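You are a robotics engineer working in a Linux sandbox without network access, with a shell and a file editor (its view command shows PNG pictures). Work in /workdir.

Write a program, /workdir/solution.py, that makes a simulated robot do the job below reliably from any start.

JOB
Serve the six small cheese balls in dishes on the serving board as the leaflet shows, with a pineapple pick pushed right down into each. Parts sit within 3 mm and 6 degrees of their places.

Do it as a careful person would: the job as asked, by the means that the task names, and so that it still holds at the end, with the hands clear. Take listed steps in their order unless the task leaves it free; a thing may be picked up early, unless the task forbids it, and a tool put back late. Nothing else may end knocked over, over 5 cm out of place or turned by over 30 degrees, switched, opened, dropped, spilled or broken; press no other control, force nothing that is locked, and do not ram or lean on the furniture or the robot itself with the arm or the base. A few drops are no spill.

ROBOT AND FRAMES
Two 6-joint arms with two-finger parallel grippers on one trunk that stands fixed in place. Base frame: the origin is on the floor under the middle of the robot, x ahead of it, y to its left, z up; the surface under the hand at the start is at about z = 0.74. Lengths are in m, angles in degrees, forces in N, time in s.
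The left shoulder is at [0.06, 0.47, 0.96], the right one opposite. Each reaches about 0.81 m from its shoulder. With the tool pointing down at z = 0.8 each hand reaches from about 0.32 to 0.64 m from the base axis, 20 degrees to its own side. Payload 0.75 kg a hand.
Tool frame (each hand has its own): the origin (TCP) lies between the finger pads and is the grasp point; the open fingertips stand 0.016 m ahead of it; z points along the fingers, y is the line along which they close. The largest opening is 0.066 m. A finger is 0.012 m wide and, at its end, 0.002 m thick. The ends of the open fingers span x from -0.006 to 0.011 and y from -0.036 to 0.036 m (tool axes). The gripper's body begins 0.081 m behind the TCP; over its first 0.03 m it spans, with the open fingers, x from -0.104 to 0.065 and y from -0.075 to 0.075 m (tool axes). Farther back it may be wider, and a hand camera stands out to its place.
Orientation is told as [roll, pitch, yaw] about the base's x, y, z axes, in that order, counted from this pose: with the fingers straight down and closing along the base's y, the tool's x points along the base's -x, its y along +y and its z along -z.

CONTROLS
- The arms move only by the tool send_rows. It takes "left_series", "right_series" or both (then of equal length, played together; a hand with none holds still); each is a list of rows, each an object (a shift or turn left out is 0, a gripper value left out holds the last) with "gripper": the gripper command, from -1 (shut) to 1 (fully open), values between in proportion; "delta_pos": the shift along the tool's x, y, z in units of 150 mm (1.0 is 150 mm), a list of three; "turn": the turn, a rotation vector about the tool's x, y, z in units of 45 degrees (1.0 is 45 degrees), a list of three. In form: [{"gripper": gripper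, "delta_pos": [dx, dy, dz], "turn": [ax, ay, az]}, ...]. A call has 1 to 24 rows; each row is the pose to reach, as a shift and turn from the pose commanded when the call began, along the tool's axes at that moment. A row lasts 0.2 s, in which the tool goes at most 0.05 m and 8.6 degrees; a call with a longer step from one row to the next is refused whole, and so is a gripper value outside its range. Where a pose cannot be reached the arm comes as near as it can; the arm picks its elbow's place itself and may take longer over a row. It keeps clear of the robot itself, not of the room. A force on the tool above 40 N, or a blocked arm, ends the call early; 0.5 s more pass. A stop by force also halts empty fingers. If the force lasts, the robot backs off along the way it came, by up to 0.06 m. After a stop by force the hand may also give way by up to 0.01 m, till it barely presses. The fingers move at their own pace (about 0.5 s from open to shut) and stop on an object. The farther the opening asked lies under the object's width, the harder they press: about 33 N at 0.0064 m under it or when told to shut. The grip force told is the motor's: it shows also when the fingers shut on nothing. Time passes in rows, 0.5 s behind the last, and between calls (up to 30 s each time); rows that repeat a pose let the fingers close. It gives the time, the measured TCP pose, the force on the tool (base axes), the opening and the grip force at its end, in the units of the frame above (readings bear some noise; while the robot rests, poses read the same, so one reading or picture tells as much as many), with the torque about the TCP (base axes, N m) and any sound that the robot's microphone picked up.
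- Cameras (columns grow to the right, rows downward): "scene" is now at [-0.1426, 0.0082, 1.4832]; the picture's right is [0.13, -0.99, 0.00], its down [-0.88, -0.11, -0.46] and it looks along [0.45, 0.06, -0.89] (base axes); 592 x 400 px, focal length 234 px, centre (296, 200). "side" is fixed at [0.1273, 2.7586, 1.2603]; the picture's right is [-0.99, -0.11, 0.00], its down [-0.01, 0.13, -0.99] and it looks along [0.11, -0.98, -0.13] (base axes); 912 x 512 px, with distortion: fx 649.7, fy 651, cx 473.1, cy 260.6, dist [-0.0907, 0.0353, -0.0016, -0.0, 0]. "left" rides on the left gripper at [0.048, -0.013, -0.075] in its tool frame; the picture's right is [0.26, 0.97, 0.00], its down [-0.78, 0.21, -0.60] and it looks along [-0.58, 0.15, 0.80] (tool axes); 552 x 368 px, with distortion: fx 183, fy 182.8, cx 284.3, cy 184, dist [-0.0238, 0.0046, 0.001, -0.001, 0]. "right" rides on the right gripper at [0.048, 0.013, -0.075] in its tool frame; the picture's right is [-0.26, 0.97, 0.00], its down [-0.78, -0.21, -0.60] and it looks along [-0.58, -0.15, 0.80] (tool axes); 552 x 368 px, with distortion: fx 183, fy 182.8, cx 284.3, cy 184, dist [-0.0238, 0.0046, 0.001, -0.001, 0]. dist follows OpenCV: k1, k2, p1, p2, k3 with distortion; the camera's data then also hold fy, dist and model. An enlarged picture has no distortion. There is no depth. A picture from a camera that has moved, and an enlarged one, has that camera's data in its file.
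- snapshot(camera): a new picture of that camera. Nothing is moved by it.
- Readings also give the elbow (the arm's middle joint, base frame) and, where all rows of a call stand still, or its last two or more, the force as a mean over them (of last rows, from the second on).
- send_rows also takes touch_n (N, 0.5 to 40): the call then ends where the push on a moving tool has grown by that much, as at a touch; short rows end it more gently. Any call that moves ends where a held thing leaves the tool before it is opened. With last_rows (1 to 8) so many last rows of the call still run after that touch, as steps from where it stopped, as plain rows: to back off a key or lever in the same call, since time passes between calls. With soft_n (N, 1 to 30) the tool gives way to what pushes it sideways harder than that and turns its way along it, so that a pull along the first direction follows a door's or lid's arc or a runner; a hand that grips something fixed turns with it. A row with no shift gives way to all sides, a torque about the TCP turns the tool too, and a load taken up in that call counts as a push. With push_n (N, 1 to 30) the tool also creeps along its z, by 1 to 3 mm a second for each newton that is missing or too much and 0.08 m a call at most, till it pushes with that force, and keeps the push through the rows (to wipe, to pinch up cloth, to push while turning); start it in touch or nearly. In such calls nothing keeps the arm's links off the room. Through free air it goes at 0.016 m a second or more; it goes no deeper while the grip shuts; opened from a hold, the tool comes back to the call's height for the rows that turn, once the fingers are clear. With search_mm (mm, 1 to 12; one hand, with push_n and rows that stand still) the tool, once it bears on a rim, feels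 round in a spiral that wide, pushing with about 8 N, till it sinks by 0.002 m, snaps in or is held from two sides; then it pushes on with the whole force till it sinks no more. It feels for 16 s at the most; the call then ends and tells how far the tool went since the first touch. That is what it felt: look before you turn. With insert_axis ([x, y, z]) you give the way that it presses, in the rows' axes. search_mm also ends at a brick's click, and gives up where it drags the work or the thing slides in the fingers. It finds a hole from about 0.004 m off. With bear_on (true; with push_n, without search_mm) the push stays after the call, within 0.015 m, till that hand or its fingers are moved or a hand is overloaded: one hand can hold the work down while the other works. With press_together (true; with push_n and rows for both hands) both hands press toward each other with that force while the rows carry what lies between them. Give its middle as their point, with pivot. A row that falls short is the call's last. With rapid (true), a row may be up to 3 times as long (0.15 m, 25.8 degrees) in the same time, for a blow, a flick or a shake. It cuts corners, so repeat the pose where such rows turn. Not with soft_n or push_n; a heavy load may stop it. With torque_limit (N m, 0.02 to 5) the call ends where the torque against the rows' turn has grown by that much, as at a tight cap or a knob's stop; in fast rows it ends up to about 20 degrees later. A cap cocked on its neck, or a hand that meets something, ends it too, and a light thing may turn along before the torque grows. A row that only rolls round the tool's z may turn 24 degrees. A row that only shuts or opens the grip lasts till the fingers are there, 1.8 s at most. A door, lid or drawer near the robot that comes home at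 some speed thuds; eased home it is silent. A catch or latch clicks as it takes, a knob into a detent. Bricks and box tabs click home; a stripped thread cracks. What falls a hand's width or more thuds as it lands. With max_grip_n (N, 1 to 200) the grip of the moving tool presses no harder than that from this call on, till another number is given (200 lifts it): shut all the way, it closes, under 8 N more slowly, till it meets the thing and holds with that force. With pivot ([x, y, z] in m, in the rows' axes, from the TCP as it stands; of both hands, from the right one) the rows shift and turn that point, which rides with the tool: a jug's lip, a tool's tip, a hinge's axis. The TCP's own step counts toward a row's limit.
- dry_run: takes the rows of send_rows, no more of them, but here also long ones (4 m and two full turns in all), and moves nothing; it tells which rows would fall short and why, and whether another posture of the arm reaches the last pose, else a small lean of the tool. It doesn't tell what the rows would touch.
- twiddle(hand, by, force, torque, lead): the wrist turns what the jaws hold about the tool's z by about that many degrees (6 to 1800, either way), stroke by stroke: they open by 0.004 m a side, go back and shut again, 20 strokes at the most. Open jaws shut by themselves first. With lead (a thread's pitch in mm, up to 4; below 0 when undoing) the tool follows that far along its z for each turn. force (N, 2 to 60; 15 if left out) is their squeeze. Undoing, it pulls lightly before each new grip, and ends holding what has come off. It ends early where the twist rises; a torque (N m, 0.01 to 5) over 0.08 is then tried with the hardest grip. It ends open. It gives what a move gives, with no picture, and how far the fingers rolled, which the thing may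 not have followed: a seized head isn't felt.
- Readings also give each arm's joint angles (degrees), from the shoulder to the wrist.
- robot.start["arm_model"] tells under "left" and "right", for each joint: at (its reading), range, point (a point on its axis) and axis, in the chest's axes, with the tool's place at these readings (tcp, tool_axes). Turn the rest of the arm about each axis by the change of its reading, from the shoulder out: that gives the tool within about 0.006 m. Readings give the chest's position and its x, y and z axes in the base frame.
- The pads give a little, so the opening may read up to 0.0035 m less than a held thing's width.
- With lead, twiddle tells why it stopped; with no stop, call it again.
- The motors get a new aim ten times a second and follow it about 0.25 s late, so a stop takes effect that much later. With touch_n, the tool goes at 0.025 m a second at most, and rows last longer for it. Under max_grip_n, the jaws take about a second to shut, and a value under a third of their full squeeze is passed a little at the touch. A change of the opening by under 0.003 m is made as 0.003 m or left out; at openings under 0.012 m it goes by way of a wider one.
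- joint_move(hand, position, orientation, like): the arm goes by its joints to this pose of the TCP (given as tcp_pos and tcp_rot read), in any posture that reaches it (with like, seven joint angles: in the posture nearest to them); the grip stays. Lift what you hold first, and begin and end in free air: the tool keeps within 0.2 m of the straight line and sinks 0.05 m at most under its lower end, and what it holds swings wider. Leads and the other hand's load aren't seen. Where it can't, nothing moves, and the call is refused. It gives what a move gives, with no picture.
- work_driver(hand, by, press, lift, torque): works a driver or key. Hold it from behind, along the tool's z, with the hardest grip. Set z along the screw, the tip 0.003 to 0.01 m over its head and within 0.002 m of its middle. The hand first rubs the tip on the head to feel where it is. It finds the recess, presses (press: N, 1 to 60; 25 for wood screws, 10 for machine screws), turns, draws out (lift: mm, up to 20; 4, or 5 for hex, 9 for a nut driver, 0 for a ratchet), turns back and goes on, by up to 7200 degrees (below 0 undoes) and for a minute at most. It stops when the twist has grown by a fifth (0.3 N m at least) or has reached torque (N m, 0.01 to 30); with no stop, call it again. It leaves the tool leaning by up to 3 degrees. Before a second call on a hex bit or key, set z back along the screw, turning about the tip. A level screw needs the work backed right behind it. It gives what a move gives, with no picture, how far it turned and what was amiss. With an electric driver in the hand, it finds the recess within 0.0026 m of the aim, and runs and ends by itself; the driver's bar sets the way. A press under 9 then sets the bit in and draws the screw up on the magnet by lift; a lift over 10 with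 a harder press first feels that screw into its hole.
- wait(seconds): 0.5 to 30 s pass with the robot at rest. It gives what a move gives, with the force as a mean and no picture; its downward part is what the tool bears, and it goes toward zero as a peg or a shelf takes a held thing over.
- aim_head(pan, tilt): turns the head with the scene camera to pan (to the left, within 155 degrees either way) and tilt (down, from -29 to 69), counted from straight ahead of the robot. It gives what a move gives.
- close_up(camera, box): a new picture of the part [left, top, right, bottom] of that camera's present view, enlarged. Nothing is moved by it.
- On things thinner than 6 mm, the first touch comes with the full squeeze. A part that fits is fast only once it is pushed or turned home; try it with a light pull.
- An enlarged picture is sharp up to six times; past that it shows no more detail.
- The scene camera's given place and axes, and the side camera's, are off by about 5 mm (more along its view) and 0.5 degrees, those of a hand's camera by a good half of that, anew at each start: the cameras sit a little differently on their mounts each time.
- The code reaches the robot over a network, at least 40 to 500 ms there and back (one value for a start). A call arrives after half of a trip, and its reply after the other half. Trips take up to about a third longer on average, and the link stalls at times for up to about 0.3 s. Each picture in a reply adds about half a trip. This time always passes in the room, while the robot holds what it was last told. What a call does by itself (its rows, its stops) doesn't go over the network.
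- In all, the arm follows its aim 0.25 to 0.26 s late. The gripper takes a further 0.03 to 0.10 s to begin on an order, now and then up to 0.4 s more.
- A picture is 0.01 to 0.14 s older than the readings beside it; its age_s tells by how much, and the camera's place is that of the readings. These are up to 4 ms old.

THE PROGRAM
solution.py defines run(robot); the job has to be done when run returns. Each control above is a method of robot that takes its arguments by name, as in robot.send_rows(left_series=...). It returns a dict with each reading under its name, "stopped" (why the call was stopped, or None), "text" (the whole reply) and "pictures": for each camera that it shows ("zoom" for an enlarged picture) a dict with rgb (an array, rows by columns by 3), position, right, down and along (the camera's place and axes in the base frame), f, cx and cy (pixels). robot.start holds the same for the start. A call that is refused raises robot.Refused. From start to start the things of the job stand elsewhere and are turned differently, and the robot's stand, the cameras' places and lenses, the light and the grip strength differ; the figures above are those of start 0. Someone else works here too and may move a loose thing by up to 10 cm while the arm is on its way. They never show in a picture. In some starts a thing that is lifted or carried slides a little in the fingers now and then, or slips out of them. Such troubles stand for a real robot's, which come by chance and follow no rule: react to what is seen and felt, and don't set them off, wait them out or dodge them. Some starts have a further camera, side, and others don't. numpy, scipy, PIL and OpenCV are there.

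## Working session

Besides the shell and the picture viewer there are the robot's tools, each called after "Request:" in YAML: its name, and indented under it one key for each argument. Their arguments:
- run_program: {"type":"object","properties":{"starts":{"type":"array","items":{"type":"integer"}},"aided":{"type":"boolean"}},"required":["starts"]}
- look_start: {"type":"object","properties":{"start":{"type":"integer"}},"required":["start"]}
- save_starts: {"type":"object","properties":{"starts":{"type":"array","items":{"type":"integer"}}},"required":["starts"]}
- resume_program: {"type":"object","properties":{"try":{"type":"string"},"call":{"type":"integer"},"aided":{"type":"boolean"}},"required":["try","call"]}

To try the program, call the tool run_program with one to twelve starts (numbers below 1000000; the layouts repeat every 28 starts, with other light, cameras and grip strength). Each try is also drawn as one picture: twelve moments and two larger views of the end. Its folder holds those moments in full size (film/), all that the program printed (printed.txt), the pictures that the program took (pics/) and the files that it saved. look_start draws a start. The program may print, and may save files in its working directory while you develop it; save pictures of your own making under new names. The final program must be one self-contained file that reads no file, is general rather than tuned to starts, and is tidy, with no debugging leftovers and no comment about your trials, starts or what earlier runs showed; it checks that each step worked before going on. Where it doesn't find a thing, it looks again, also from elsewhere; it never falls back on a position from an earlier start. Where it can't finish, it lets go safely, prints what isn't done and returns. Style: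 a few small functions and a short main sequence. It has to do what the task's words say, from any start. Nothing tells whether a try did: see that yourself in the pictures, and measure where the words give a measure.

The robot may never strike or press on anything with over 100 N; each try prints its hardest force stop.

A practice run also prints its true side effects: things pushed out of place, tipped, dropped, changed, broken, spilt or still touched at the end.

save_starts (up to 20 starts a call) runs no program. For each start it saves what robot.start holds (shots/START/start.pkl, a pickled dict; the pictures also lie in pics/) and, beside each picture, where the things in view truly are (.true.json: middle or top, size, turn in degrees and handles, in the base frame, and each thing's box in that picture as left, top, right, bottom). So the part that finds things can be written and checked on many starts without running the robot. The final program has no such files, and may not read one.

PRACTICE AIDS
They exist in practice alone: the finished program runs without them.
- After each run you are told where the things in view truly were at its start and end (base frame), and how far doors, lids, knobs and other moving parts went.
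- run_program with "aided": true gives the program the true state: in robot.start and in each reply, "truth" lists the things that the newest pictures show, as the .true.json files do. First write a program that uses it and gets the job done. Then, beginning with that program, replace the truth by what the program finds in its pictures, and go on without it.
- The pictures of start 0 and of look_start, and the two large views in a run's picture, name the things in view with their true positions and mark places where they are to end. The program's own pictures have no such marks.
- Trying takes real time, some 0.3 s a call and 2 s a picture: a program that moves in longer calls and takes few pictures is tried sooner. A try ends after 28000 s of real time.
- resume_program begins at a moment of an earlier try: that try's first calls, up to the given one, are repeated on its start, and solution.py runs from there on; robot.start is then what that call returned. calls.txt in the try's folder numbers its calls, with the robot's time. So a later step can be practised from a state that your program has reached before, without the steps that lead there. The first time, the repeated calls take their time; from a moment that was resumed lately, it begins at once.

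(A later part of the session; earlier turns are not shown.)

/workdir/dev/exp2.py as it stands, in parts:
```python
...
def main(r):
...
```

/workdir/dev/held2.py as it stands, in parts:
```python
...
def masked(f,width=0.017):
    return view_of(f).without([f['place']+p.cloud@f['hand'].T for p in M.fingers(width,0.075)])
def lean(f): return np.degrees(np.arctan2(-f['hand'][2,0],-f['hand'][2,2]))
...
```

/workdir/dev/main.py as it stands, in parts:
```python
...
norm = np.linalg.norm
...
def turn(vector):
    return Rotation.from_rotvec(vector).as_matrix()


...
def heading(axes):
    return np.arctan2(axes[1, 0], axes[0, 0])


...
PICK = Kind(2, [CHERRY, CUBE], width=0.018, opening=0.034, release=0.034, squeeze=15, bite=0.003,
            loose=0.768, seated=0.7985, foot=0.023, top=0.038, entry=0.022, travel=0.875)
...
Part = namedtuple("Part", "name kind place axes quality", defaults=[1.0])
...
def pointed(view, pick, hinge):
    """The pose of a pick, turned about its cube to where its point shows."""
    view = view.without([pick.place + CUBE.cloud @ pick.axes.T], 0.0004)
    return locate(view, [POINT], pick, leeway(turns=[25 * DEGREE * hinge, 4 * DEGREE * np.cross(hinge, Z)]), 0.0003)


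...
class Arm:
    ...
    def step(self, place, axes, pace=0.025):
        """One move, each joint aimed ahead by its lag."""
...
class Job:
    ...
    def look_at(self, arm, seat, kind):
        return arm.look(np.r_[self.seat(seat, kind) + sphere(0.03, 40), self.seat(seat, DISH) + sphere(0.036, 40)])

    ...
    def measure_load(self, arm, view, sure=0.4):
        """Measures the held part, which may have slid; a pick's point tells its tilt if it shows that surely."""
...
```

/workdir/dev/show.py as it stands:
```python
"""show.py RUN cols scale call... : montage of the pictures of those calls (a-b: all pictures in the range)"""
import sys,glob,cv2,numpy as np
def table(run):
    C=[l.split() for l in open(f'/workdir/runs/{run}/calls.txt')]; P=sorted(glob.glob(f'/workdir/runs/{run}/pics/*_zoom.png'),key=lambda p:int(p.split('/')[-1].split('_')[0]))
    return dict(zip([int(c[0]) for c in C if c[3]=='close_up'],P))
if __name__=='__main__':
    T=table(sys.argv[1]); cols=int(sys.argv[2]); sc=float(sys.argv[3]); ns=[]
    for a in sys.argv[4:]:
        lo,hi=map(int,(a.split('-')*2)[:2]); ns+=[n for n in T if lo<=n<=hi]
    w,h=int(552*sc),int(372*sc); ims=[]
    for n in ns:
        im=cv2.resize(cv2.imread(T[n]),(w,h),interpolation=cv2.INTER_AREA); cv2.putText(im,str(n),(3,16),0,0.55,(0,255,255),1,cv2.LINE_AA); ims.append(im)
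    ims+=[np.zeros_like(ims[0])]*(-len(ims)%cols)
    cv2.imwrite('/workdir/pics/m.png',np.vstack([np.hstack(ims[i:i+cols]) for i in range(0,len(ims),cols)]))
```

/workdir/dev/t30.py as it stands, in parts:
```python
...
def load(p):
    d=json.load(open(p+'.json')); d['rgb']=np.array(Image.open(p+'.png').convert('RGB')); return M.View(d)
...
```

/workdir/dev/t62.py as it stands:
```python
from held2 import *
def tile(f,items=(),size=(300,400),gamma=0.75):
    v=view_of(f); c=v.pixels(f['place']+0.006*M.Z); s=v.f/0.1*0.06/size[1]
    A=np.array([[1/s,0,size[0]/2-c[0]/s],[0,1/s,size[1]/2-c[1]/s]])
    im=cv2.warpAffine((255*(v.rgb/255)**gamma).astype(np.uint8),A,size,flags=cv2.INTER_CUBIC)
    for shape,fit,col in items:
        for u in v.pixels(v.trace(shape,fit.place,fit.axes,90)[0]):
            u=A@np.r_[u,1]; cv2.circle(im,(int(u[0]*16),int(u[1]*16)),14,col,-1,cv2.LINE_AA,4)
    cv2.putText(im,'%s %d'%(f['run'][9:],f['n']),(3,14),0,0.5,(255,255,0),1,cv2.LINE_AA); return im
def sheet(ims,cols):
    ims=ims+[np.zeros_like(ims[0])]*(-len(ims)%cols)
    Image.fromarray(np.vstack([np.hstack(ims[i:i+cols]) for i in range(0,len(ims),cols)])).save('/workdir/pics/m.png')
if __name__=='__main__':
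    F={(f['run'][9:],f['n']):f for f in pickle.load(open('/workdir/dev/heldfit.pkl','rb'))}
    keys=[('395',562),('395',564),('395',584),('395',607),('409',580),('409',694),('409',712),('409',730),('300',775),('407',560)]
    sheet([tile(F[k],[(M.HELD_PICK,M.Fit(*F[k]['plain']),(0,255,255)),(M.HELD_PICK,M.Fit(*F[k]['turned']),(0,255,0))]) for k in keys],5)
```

```bash
cd /workdir; sed -n 960,1402p dev/main.py
```

```text
            return None
        arm.travel(places[costs.argmin()], axes, BOARD_TOP + 0.11)
        view = arm.look()
        spread = np.r_[swings(self.board.place - view.eye, 7 * DEGREE * LEVEL), leeway(*0.012 * LEVEL)]
        fit = locate(view, board_shape(), self.board, spread, 0.003)
        if fit.quality > 0.35:
            self.handle_votes += handle_vote(view, fit)
            return arm.q, view.axes.T @ (fit.place - view.eye), view.axes.T @ fit.axes

    def calibrate(self, arm):
        self.park(but=arm)
        sightings, fingertips_found = [], False
        for yaw, lean, height in ((0, 25, 0.16), (-50, 20, 0.11), (50, 20, 0.11), (0, 30, 0.07), (-25, 5, 0.08),
                                  (70, 30, 0.08), (-70, 30, 0.08), (25, 10, 0.12), (0, 15, 0.14)):
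            sighting = self.sight_board(arm, yaw * DEGREE, lean * DEGREE, height)
            fingertips_found = fingertips_found or arm.find_fingertips()
            if sighting:
                sightings.append(sighting)
                if (arm.learn(sightings, self.board) < 4).sum() >= 6 and fingertips_found:
                    return
        raise Trouble("the pictures of the board do not agree")

    def prepare(self):
        self.park()
        self.robot.aim_head(pan=0, tilt=50)
        self.lens = View(self.robot.close_up(camera="scene", box=[0, 0, 592, 400])["pictures"]["zoom"])
        self.leaflet = locate(self.lens, [LEAFLET], Fit(np.array([0.67, 0.02, TABLE]), LEVEL),
                              leeway(0.15 * X, 0.1 * Y, turns=[12 * DEGREE * Z]), 0.008)
        for _ in range(5):
            try:
                self.find_board()
                before = self.board
                for arm in self.arms:
                    arm.errors = np.zeros(12)
                    self.calibrate(arm)
                self.find_board()
                if norm(self.board.place - before.place) < 0.002:
                    self.board = self.board if self.handle_votes > 0 else about_face(self.board)
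                    return True
            except (Trouble, self.robot.Refused) as trouble:
                print("calibration:", trouble)
        return False

    # ------------------------------------------------------------ measuring from close by

    def held_bodies(self, arm):
        load = arm.load
        return [body(load.kind, arm.place + arm.axes @ load.place, arm.axes @ load.axes)] if load else []

    def measure_board(self, arm):
        view = arm.look().without(self.held_bodies(arm), 0.004)
        spread = leeway(0.008 * X, 0.008 * Y, 0.003 * Z, turns=DEGREE * np.diag([0.7, 0.7, 2]))
        dished = self.dished() + [self.seat_under(part.place) for part in self.parts if part.kind is DISH]
        level = Fit(self.board.place * [1, 1, 0] + BOARD_TOP * Z, turn(heading(self.board.axes) * Z))
        fit = locate(view, board_shape(dished, self.dishes), level, spread, 0.0015)
        if fit.quality < 0.3:
            raise Trouble("the board is no longer where it was")
        self.board = fit

    def measure_stack(self, view, seat, count, lifted=0.0):
        """The seat and the lowest count parts on it, each measured against the one below; the food may be lifted."""
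        stack, sunk = [Fit(self.board.place + self.board.axes @ SEATS[seat], self.board.axes)], BOARD_TOP
        for kind in [DISH, SPIKED] if count == len(LAYERS) and seat in self.snapped else LAYERS[:count]:
            base, sunk = stack[-1].place - sunk * Z, kind.seated
            guess = Fit(base + (kind.seated + lifted * (kind is not DISH)) * Z, turn(heading(self.board.axes) * Z))
            above = [body(upper, base + (upper.seated + lifted) * Z) for upper in LAYERS[kind.layer + 1:count]]
            clear = view.without(above, 0.003)
            if kind is DISH:
                fit = locate_turned(clear, kind.shape, guess, 0.005 * LEVEL, 15 * DEGREE * LEVEL[:2])
            else:
                shifts = np.diag([0.002, 0.002, 0.01] if kind is PICK else [0.006, 0.006, 0.004 if lifted else 0.0005])
                spread = leeway(*shifts, turns=[] if kind is BALL else DEGREE * np.diag([5, 5, 15]))
                clear = clear.without([ring(0.0243, stack[1].place)], 0.0008, False)
                fit = locate(clear, kind.shape, guess, spread)
            if kind is PICK:
                fit = locate_turned(clear, kind.shape, fit, 0.002 * LEVEL, [45 * DEGREE * Z])
            if fit.quality < 0.3:
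                self.absences[seat] += 1
                if self.absences[seat] > 1:
                    self.reopen(seat, kind.layer)
                raise Trouble("a part does not show on its seat")
            stack.append(fit)
        if count and self.layers[seat]:  # the rim of a seated dish tells the board's height best
            stack[0] = stack[0]._replace(place=view.at_height(stack[0].place, stack[1].place[2] - RIM_UP))
        return stack

    def look_at(self, arm, seat, kind):
        return arm.look(np.r_[self.seat(seat, kind) + sphere(0.03, 40), self.seat(seat, DISH) + sphere(0.036, 40)])

    def measure_seat(self, arm, seat, kind, axes=LEVEL):
        """The stack on a seat, up to the part of this kind, which had those axes before."""
        self.measure_board(arm)
        view = self.look_at(arm, seat, kind)
        *stack, top = self.measure_stack(view, seat, kind.layer + 1)
        return stack + [top._replace(axes=ball_axes(view, top.place, axes)) if kind is BALL else top]

    def measure_load(self, arm, view, sure=0.4):
        """Measures the held part, which may have slid; a pick's point tells its tilt if it shows that surely."""
        load, (x, y, z) = arm.load, arm.axes.T
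        guess = Fit(arm.place + arm.axes @ load.place, arm.axes @ load.axes)
        shifts, turns = [0.007 * x, 0.0015 * y, 0.007 * z], [15 * DEGREE * y, 5 * DEGREE * np.cross(y, Z)]
        if load.kind is DISH:
            fit = locate_turned(view, DISH.shape, guess, shifts, turns)
        elif load.kind is BALL:
            fit = locate(view, BALL.shape, guess, leeway(*shifts))
        else:
            fit = locate(view, HELD_PICK, guess, leeway(*shifts))
            point = pointed(view, fit, y)
            if arm.lean > END_ON and point.quality > sure:
                fit = fit._replace(axes=point.axes)
            else:
                fit = locate_turned(view, HELD_PICK, guess, shifts, turns, gain=0.08)
        if fit.quality < 0.25:
            raise Trouble("the part does not show between the fingers")
        arm.load = load._replace(place=arm.axes.T @ (fit.place - arm.place), axes=arm.axes.T @ fit.axes)
        return fit

    def measure_part(self, arm, part):
        """Measures a part that is not in a dish."""
        kind, shifts = part.kind, np.diag([0.003, 0.003, 0.005])
        if self.on_board(part.place):
            self.measure_board(arm)
        view = arm.look(part.place + sphere(kind.width / 2 + 0.025, 40))
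        guess = part if kind is PICK else Fit(part.place, LEVEL)
        fit = locate(view, kind.shape[:1], guess, leeway(0.016 * X, 0.016 * Y, 0.008 * Z), 0.0015)
        if kind is DISH:
            fit = locate_turned(view, DISH.shape, fit, shifts, 20 * DEGREE * LEVEL[:2])
            if fit.quality < 0.9 or max(tilt(fit.axes), tilt(part.axes)) > 6 * DEGREE:
                fit = tipped_dish(view, part.place - DISH.foot / 2 * part.axes[:, 2], part.axes[:, 2])
        elif kind is BALL:
            fit = locate(view, BALL.shape, fit, leeway(*shifts))
            fit = fit._replace(axes=ball_axes(view, fit.place, part.axes))
        elif tilt(part.axes) > FALLEN:
            fit = lying_pick(view, fit.place + CHERRY_UP * fit.axes[:, 2], 0.01, 20 * DEGREE)
        else:
            fit = locate(view, PICK.shape, fit, leeway(*shifts, turns=DEGREE * np.diag([3, 3, 45])))
        if fit.quality < (0.55, 0.35, 0.5)[kind.layer] or kind is not PICK and name_of(view, kind, fit) != part.name:
            raise Trouble(f"the {part.name} is not where it was seen")
        return fit

    def misfit(self, arm, seat, kind):
        """How far the part on a seat is from sitting well, as a share of what is allowed."""
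        *stack, part = self.measure_seat(arm, seat, kind)
        aside = max(norm((part.place - fit.place)[:2]) for fit in stack[:2])
        high = part.place[2] - home_of(kind, stack)[2]
        askew = max(tilt(part.axes), (kind is PICK) * abs(twist(part.axes, self.board.axes)))
        unclear = (kind is DISH) * 2 * (1 - part.quality)
        return max(aside / (0.0045 if kind is DISH else 0.003), high / 0.004, askew / (6 * DEGREE), unclear)

    # ------------------------------------------------------------ handling

    def hover(self, arm, kind, place, axes, lean, height):
        """Brings the hand over a place, in the best posture with this lean."""
        (cost,), (hand,) = self.postures(arm, kind, place, axes, [lean], putting=bool(arm.load))
        if cost > HOPELESS:
            raise Trouble("the place is out of reach")
        self.park(but=arm)
        arm.travel(arm.grasp_point(kind, place, hand) + height * Z, hand, kind.travel)
        return hand

    def examine(self, arm, part, lean):
        """Measures a part from above, with open fingers; gives it, last, with the stack under it."""
        seat = self.seat_under(part.place)
        self.hover(arm, part.kind, part.place, part.axes, lean, 0.06)
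        arm.grip(part.kind.opening)
        self.mistaken.append(part.place)
        if seat is None or part.kind is DISH:
            stack = [self.measure_part(arm, part)]
        else:
            stack = self.measure_seat(arm, seat, part.kind, part.axes)
        self.mistaken.pop()
        return stack

    def revise(self, arm, part, seen):
        """Notes a part that lies otherwise than thought, so that its move is planned anew; tells if it does."""
        skew = part.kind is DISH and abs(seen.axes[:, 2] @ arm.axes[:, 1]) > SKEW
        beyond = arm.joints(arm.grasp_point(part.kind, seen.place, arm.axes), arm.axes)[1] > HIGHEST[1]
        otherwise = skew or beyond or seen.axes[:, 2] @ part.axes[:, 2] < np.cos(FALLEN)
        if otherwise:
            others = [other for other in self.parts if other is not part]
            self.parts = [part._replace(place=seen.place, axes=seen.axes)] + others
            self.troubles += part.kind is DISH
        return otherwise

    def above_floor(self, kind, tips, hand):
        """These fingertips, raised as far as the board or a dish's rim under them asks."""
        ends = tips + np.outer([-1, 1], (kind.opening / 2 + 0.002) * hand[:, 1])
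        rim = any(norm((self.seat(k, DISH) - ends)[:, :2], axis=1).min() < 0.03 for k in self.dished())
        raised = self.on_board(tips) or tips[2] > BOARD_TOP - 0.006 and self.on_board(ends).any()
        floor = self.board.place[2] + 0.0015 + 0.01 * rim if raised else TABLE + 0.002
        return np.r_[tips[:2], max(tips[2], floor + 0.005 * norm(hand[:2, 2]))]

    def grasp(self, arm, part, seen):
        """Closes the fingers on a part that has been measured; gives its pose between them."""
        kind, hand, fallen = part.kind, fall(part.axes).T @ arm.axes, fall(seen.axes)
        hand = fallen @ turn((kind is PICK) * twist(hand @ DOWN, fallen.T @ seen.axes) * Z) @ hand
        tips = self.above_floor(kind, arm.grasp_point(kind, seen.place, hand), hand)
        arm.go(tips + (kind.top + 0.014) * Z, hand, within=0.002)
        arm.go(tips, hand, within=0.0012, tries=3, pace=0.012)
        arm.grip(0.001, max_grip_n=kind.squeeze)
        if abs(arm.width - kind.width + 0.001) > 0.0035:
            self.mistaken.append(part.place)
            raise Trouble(f"the fingers missed the {part.name}")
        across, tipped = arm.axes[:, 1], fall(seen.axes, 6 * DEGREE)
        return Fit(seen.place - across * ((seen.place - arm.place) @ across),
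                   tipped @ turn(heading(tipped.T @ arm.axes @ DOWN) * Z))

    def lift(self, arm, part, held, lean):
        self.parts = [other for other in self.parts if other is not part]
        arm.load = part._replace(place=arm.axes.T @ (held.place - arm.place), axes=arm.axes.T @ held.axes)
        arm.lean, arm.source = lean, (arm.place, arm.axes)
        if tilt(held.axes) < FALLEN and not self.on_board(held.place):
            (self.rack if part.kind is PICK else self.vacated).append(held.place - part.kind.foot * Z)
        arm.rise(arm.place[2] + part.kind.foot + 0.01)

    def aim(self, arm, seat):
        """Holds the load upright and square over a seat; gives it, last, with the stack under it."""
        kind = arm.load.kind
        square, height = kind is PICK and arm.lean > STEEP, kind.travel - kind.seated + 0.005
        hand = self.hover(arm, kind, self.seat(seat, kind), self.board.axes, arm.lean, height)
        self.measure_board(arm)
        goal = self.seat(seat, kind)
        for _ in range(3):
            arm.go(goal + 0.04 * Z - hand @ arm.load.place, hand)
            view = arm.look(np.r_[goal + sphere(0.036, 40) - 0.015 * kind.layer * Z, arm.place + sphere(0.033, 40)])
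            held = self.measure_load(arm, view)
            spin = np.cross(held.axes[:, 2], Z) + square * twist(held.axes, self.board.axes) * Z
            if norm(spin) < 3 * DEGREE:
                break
            hand = turn(spin) @ arm.axes
        view = view.without(self.held_bodies(arm))
        stack = self.measure_stack(view, seat, kind.layer)
        if tilt(ball_axes(view, stack[-1].place) if kind is PICK else stack[-1].axes) > 8 * DEGREE:
            self.reopen(seat, kind.layer - 1)
            raise Trouble("the part below has tipped")
        return stack + [held]

    def insert(self, arm, seat, tips, hand):
        """Lowers the point of the held pick into the hole of the ball."""
        before = arm.load
        arm.step(tips - 0.016 * Z, hand, pace=0.006)
        self.measure_load(arm, self.look_at(arm, seat, PICK), sure=0.55)
        slid = norm(arm.load.place - before.place - PICK.foot * (arm.load.axes - before.axes)[:, 2])
        if arm.place[2] > tips[2] - 0.011 or slid > 0.006:
            raise Trouble("the pick misses the hole")
        arm.load = None

    def put(self, arm, seat, final):
        """Lowers the held part onto a seat; a pick is pushed home only on its final one."""
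        part, (*stack, held) = arm.load, self.aim(arm, seat)
        kind, hand, offset = part.kind, arm.axes, held.place - arm.place
        home = home_of(kind, stack)
        mouth = np.r_[stack[-1].place[:2], home[2]] if kind is PICK else home
        start = mouth + (kind.entry - kind.foot) * Z + kind.foot * held.axes[:, 2] - offset
        arm.go(start, hand, within=0.0016 if kind is BALL else 0.0011, tries=5, pace=0.012)
        if kind is PICK:
            self.insert(arm, seat, start, hand)
        if final:
            self.finish(arm, kind, seat, stack, home - offset, hand)
        else:
            arm.go(mouth - offset + 0.002 * Z, hand, within=0.0015, pace=0.006)
        arm.let_go(kind.release)
        self.parts.insert(0, part._replace(place=self.seat(seat, kind), axes=turn(heading(held.axes) * Z)))

    def push_home(self, arm, seat, tips, hand):
        """Pushes the pick in the fingers down, harder and harder, until it snaps into the ball."""
        arm.go(tips + 0.002 * Z, hand, within=0.0012, tries=2, pace=0.006)
        for force in (3, 6, 10, 15, 20, 25):
            if seat in self.snapped or arm.place[2] < tips[2] - 0.004:
                break
            if 2 * force > PICK.squeeze:
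                arm.grip(0.001, max_grip_n=2 * force)
            arm.press(tips + 0.001 * Z, hand, force)
        arm.step(tips + 0.001 * Z, hand, pace=0.006)

    def finish(self, arm, kind, seat, stack, tips, hand):
        """Brings the part in the fingers home; a ball, with its pick or without, is centred just clear of its dish."""
        if kind is PICK and seat not in self.snapped:
            self.push_home(arm, seat, tips, hand)
        centring = kind is BALL or seat in self.snapped
        arm.go(self.above_floor(DISH, tips + 0.001 * (1 + centring) * Z, hand), hand, within=0.0014, pace=0.006)
        for _ in range(6 * centring):
            view = self.look_at(arm, seat, kind)
            _, dish, top = self.measure_stack(view, seat, kind.layer + 1, lifted=max(arm.place[2] - tips[2], 0.001))
            ball = top.place - (kind is PICK) * CUBE_UP * top.axes[:, 2]
            miss = home_of(BALL, stack) - stack[1].place + dish.place + 0.0022 * Z - ball
            spare = arm.place[2] - 0.005 * norm(hand[:2, 2]) - dish.place[2]  # fingers opened below the rim jam in it
            miss[2] = max(miss[2], 0.002 - spare)
            if norm(miss * [1, 1, 0.4]) < 0.0009 and spare > 0.0007:
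                break
            arm.go(arm.place + miss, hand, within=0.0009, tries=3, pace=0.006)

    def adjust(self, arm, kind, seat, stack, held):
        """Sets the ball or the pick in the fingers right without lifting it off its seat."""
        spin = turn((kind is PICK) * twist(held.axes, self.board.axes) * Z)
        self.finish(arm, kind, seat, stack, home_of(kind, stack) - spin @ (held.place - arm.place), spin @ arm.axes)
        arm.let_go(kind.release)

    def put_back(self, arm):
        """Returns the held part to where it was taken from."""
        kind, (place, axes) = arm.load.kind, arm.source
        self.park(but=arm)
        arm.travel(place + 0.03 * Z, axes, kind.travel)
        arm.go(place + 0.028 * Z, axes, within=0.001)
        arm.step(place + 0.002 * Z, axes, pace=0.006)
        arm.let_go(kind.opening)
        self.parts = []

    def shift(self, part):
        """Lays a part that no hand can bring to a seat from where it lies on a better place, better turned."""
        cost, *way = min(self.shifts(part), key=lambda way: way[0], default=[HOPELESS])
        if cost >= HOPELESS or part.kind is PICK and tilt(part.axes) < FALLEN:
            self.mistaken.append(part.place)
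            raise Trouble(f"no hand can bring the {part.name} to its seat")
        arm, lean, spin, place = way
        seen = self.examine(arm, part, lean)[-1]
        if self.revise(arm, part, seen):
            return
        held = self.grasp(arm, part, seen)
        there = place + spin @ (arm.place - held.place), spin @ arm.axes
        self.lift(arm, part, held, lean)
        arm.source, others = there, self.parts
        self.put_back(arm)
        self.parts, self.troubles = [part._replace(place=place, axes=spin @ held.axes)] + others, self.troubles + 1

    # ------------------------------------------------------------ the course of the job

    def check(self, arm, seat, kind):
        """Counts the part on a seat as done if it sits well; the more it took, the less is asked."""
        misfit = self.misfit(arm, seat, kind)
        self.checks[seat, kind.layer] += 1
        tries = self.checks[seat, kind.layer]
        if misfit < min(0.65 + 0.05 * tries, 1) and (kind is not PICK or seat in self.snapped or tries > 2):
            self.layers[seat], self.troubles, self.absences[seat], self.goal = kind.layer + 1, 0, 0, None
            self.parts = [other for other in self.parts if self.seat_under(other.place) != seat]

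    def reopen(self, seat, layer):
        """Counts the parts on a seat from this layer up as not done."""
        self.layers[seat], self.absences[seat] = min(self.layers[seat], max(layer, 0)), 0

    def next_step(self):
        """The first step of the leaflet that is not done, with its open seats."""
        for name, kind, seats in STEPS:
            waiting = [seat for seat in seats if self.layers[seat] == kind.layer]
            if waiting:
                return name, kind, waiting

    def advance(self, name, kind, waiting):
        """Makes one move toward finishing a step."""
        if self.holder() and self.holder().load.name != name:
            self.put_back(self.holder())
        if not self.parts or not self.knows(name):
            self.survey(name, kind)
        parts = [part for part in self.parts if part.name == name][:len(waiting)]
        move = self.choose(kind, parts, waiting)
        if move:
            self.play(move)
        elif self.holder():
            self.put_back(self.holder())
        else:
            self.shift(max(parts, key=lambda part: tilt(part.axes)))

    def play(self, move):
        """Takes a part, seats it and checks it."""
        _, arm, part, lean, seat, self.goal = move
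        kind = part.kind
        if not arm.load:
            *stack, seen = self.examine(arm, part, lean)
            if self.revise(arm, part, seen):
                return
            held = self.grasp(arm, part, seen)
            turned = kind is PICK and seat not in self.snapped and abs(twist(seen.axes, self.board.axes)) > FALLEN
            if stack and self.seat_under(part.place) == seat and tilt(seen.axes) < FALLEN and not turned:
                self.adjust(arm, kind, seat, stack, held)
            else:
                self.lift(arm, part, held, lean)
        final = seat == self.goal and (kind is not PICK or lean > STEEP)
        if arm.load:
            self.put(arm, seat, final)
        if final:
            self.check(arm, seat, kind)

    def inspect(self, seat):
        """Looks at a finished seat once more; it is done only if it still sits well."""
        place = self.seat(seat, PICK)
        costs = {arm: self.postures(arm, PICK, place, self.board.axes)[0] + 3 * arm.parked for arm in self.arms}
        arm = min(costs, key=lambda arm: costs[arm].min())
        self.reopen(seat, PICK.layer)
        self.hover(arm, PICK, place, self.board.axes, LEANS[costs[arm].argmin()], 0.055)
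        if self.misfit(arm, seat, PICK) < 0.77:
            self.layers[seat] = len(LAYERS)

    def recover(self):
        """Gets the hands clear after a trouble; a part that keeps giving trouble is put back."""
        self.troubles, self.parts = self.troubles + 1, []
        for arm in self.arms:
            if arm.load and self.troubles % 3 == 0:
                self.put_back(arm)
            elif not arm.load and not arm.parked:
                arm.let_go(arm.width + 0.007)
        self.park()

    def attempt(self, action, *arguments):
        try:
            action(*arguments)
        except (Trouble, self.robot.Refused) as trouble:
            print("Trouble:", trouble)
            with suppress(Trouble, self.robot.Refused):
                self.recover()

    def serve(self):
        for _ in range(MOST_MOVES):
            step = self.next_step()
            if step and self.troubles <= MOST_TROUBLES:
                self.attempt(self.advance, *step)

    def review(self):
        """Goes over the finished board, where a dish may have shifted in its recess; tells if that left work to do."""
        if self.next_step():
            return False
        self.attempt(self.find_dishes)
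        for seat in np.argsort([self.seat(k, DISH)[1] for k in range(len(SEATS))]):
            self.attempt(self.inspect, seat)
        return bool(self.next_step())

    def leave(self):
        """Ends with empty hands, out of the way."""
        if self.holder():
            self.attempt(self.put_back, self.holder())
        self.attempt(self.park)


def run(robot):
    job = Job(robot)
    if job.prepare():
        job.serve()
        for _ in range(3):
            if not job.review():
                break
            job.serve()
    job.leave()
    step = job.next_step()
    print(f"Not done: the {step[0]} on seats {step[2]}, and the steps after it." if step else "All six are served.")
```

```bash
cd /workdir/dev; cat t71.py; cat held.py | head -60; ls -la *.pkl 2>/dev/null | tail
```

```text
from t62 import *
import types
D=M.DEGREE; np.set_printoptions(precision=2,suppress=True,linewidth=200)
F=pickle.load(open('/workdir/dev/heldfit.pkl','rb')); R={'aim':[],'in':[]}; last={}
bad=lambda f:(f['run'][9:]=='300' and f['n']>700) or (f['run'][9:]=='395' and 562<f['n']<620) or (f['run'][9:]=='409' and 694<f['n']<740)
for f in F:
    if f['fq']<0.2: continue
    arm=types.SimpleNamespace(place=f['place'],axes=f['hand'],lean=lean(f)*D); y=f['hand'][:,1]; up=M.turn(M.heading(f['hand']@M.DOWN)*M.Z)
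    key=(f['run'],f['side']); before=last[key][1] if key in last and f['n']-last[key][0]<10 else M.Part('pick',M.PICK,-0.003*M.Z,f['hand'].T@up)
    arm.load=before
    try: fit=M.Job.measure_load(None,arm,masked(f),0.4 if f['phase']=='aim' else 0.55)
    except M.Trouble as t: print(f['run'],f['n'],f['phase'],t); continue
    last[key]=(f['n'],arm.load); r=M.turn_of(fit.axes@up.T)/D
    slid=1e3*M.norm(arm.load.place-before.place-M.PICK.foot*(arm.load.axes-before.axes)[:,2])
    if not bad(f): R[f['phase']].append((r@y,r@np.cross(y,M.Z),slid))
    if bad(f) or f['phase']=='aim' and abs(r@y)>4 or f['phase']=='in' and slid>4.5: print(f['run'],f['n'],f['phase'],'lean %.0f tilt %.0f slid %.1f'%(lean(f),r@y,slid),'BAD'*int(bad(f)))
for k,v in R.items(): print(k,len(v),*np.percentile(v,[0,5,50,95,100],axis=0).T)
"""collects the frames with a pick between the fingers, with the calibrated hand pose"""
import sys,json,glob,pickle,os; sys.path.insert(0,'/workdir/dev')
import numpy as np, cv2, main_v10 as M
from PIL import Image
from show import table
from scipy.spatial.transform import Rotation
def pic(p):
    d=json.load(open(p[:-4]+'.json')); d['rgb']=np.array(Image.open(p).convert('RGB')); return d
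class Fake:
    class Refused(Exception): pass
    def __init__(s,run):
        s.T=sorted(table(run).items()); s.i=0; P=f'/workdir/runs/{run}/pics/000_'
        s.start={'pictures':{k:pic(P+k+'.png') for k in('left','right')}}
        for side,y in(('left',-0.013),('right',0.013)):
            v=M.View(s.start['pictures'][side]); s.mount=getattr(s,'mount',{})
    def close_up(s,camera,box):
        s.i+=1; return {'pictures':{'zoom':pic(s.T[s.i-1][1])}}
    def aim_head(s,**k): pass
def arms_of(run):
    ref=pickle.load(open('/workdir/shots/0/start.pkl','rb')); r=Fake(run)
    for side in('left','right'):
        a=M.Arm.__new__(M.Arm); a.side,a.shoulder,a.errors=side,M.SHOULDERS[side],np.zeros(12); a.note(ref)
        l=M.View(ref['pictures'][side]); p,ax=M.forward(a.q); m=ax.T@(l.eye-a.shoulder-p),ax.T@l.axes
        v=M.View(r.start['pictures'][side]); ax=v.axes@m[1].T
        r.start[side+'_tcp_pos']=v.eye-ax@m[0]; r.start[side+'_grip_width']=0.0659
        r.start[side+'_tcp_rot']=Rotation.from_matrix(ax@M.DOWN).as_euler('xyz',degrees=True)
    def travel(a,place,axes,h): a.q=a.joints(place,axes); a.place,a.axes=a.pose(a.q,a.errors)
    M.Arm.travel=travel; M.Arm.park=lambda a:None
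    job=M.Job(r); assert job.prepare(); return job,r
def frames(run):
    job,r=arms_of(run); out=[]
    for n,p in r.T[r.i:]:
        d=pic(p); v=M.View(d)
        if v.eye[2]>1.2 or d['f']<200: continue
        for arm in job.arms:
            ax=v.axes@arm.mount[1].T; q=M.inverse(v.eye-ax@arm.mount[0]-arm.shoulder,ax)
            if abs(q[3:]).max()>4: continue
            r.i=[k for k,_ in r.T].index(n); arm.width=0.017; view=arm.look()
            up=M.Z; cube=arm.place-0.003*arm.axes[:,2]
            c=np.median(M.colours(view,cube,0.006),axis=0); ch=np.median(M.colours(view,cube+M.CHERRY_UP*up,0.006),axis=0)
            fing=[np.median(M.colours(view,arm.place+arm.axes@[0,s*0.013,-0.012],0.002),axis=0) for s in(1,-1)]
            if c[1]-c[2]>0.55 and c[0]-c[1]<0.4 and ch[0]-ch[1]>0.45 and all(f.min()>1.7 and np.ptp(f)<1.0 and f.max()<4.55 for f in fing):
                out.append(dict(run=run,n=n,path=p,side=arm.side,eye=view.eye,axes=view.axes,place=arm.place,hand=arm.axes,board=job.board.axes))
    return out
if __name__=='__main__':
    for run in sys.argv[1:]:
        run=os.path.basename(run)
        try: F=frames(run)
        except Exception as e: print(run,'failed',repr(e)); continue
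        pickle.dump(F,open(f'/workdir/dev/held/{run}.pkl','wb')); print(run,len(F),' '.join(f['side'][0]+str(f['n']) for f in F),flush=True)
-rw-r--r-- 1 agent agent  7349291 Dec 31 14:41 cands.pkl
-rw-r--r-- 1 agent agent    88131 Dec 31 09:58 held.pkl
-rw-r--r-- 1 agent agent   600271 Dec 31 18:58 heldall.pkl
-rw-r--r-- 1 agent agent   367251 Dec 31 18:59 heldfit.pkl
-rw-r--r-- 1 agent agent  1010376 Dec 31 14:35 prof.pkl
-rw-r--r-- 1 agent agent 10291530 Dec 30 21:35 st14.pkl
```

```bash
cd /workdir/dev; cat > t72.py <<'EOF'
from t62 import *
import types
D=M.DEGREE
F=pickle.load(open('/workdir/dev/heldfit.pkl','rb')); last={}; out=[]
for f in F:
    if f['fq']<0.2: continue
    arm=types.SimpleNamespace(place=f['place'],axes=f['hand'],lean=lean(f)*D); y=f['hand'][:,1]; up=M.turn(M.heading(f['hand']@M.DOWN)*M.Z)
    key=(f['run'],f['side']); before=last[key][1] if key in last and f['n']-last[key][0]<10 else M.Part('pick',M.PICK,-0.003*M.Z,f['hand'].T@up)
    arm.load=before; v=masked(f)
    try: fit=M.Job.measure_load(None,arm,v,0.4 if f['phase']=='aim' else 0.55)
    except M.Trouble as t: continue
    last[key]=(f['n'],arm.load)
    if f['phase']=='in': out.append((M.pointed(v,fit,y).quality,f['run'],f['n'],lean(f)))
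out.sort(reverse=True)
for o in out[:16]: print('%.2f %s %d lean %.0f'%o)
EOF
timeout 560 python3 t72.py
```

```text
0.83 032_start395 614 lean 25
0.75 028_start300 811 lean 16
0.73 028_start300 835 lean 20
0.65 032_start409 717 lean 12
0.59 032_start395 567 lean 26
0.59 032_start409 699 lean 11
0.44 023_start201 545 lean 20
0.41 028_start284 582 lean 29
0.38 023_start218 704 lean 20
0.36 028_start296 733 lean 20
0.36 032_start417 1140 lean 25
0.36 028_start283 852 lean 20
0.35 032_start419 390 lean 20
0.35 028_start290 592 lean 19
0.34 032_start409 789 lean 20
0.34 032_start393 657 lean 20
```

```bash
cd /workdir; python3 - <<'EOF'
p='dev/main.py'; s=open(p).read()
old='''        """Lowers the point of the held pick into the hole of the ball."""
        before = arm.load
        arm.step(tips - 0.016 * Z, hand, pace=0.006)
        self.measure_load(arm, self.look_at(arm, seat, PICK), sure=0.55)
        slid = norm(arm.load.place - before.place - PICK.foot * (arm.load.axes - before.axes)[:, 2])
        if arm.place[2] > tips[2] - 0.011 or slid > 0.006:
'''
new='''        """Lowers the point of the held pick into the hole of the ball, where it no longer shows."""
        before = arm.load
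        arm.step(tips - 0.016 * Z, hand, pace=0.006)
        view = self.look_at(arm, seat, PICK)
        point = pointed(view, self.measure_load(arm, view, sure=0.55), arm.axes[:, 1])
        slid = norm(arm.load.place - before.place - PICK.foot * (arm.load.axes - before.axes)[:, 2])
        if arm.place[2] > tips[2] - 0.011 or slid > 0.006 or point.quality > 0.62:
'''
assert s.count(old)==1
open(p,'w').write(s.replace(old,new))
EOF
awk 'length>120' dev/main.py | wc -l; python3 -m pyflakes dev/main.py 2>/dev/null; python3 -c "import ast;ast.parse(open('dev/main.py').read())"; cp dev/main.py dev/main_v11.py; cp dev/main.py solution.py; python3 -c "print([(s,s%28) for s in (420,422,424,425,427,429,431,434,436,438,441,443)])"
```

```text
0
[(420, 0), (422, 2), (424, 4), (425, 5), (427, 7), (429, 9), (431, 11), (434, 14), (436, 16), (438, 18), (441, 21), (443, 23)]
```

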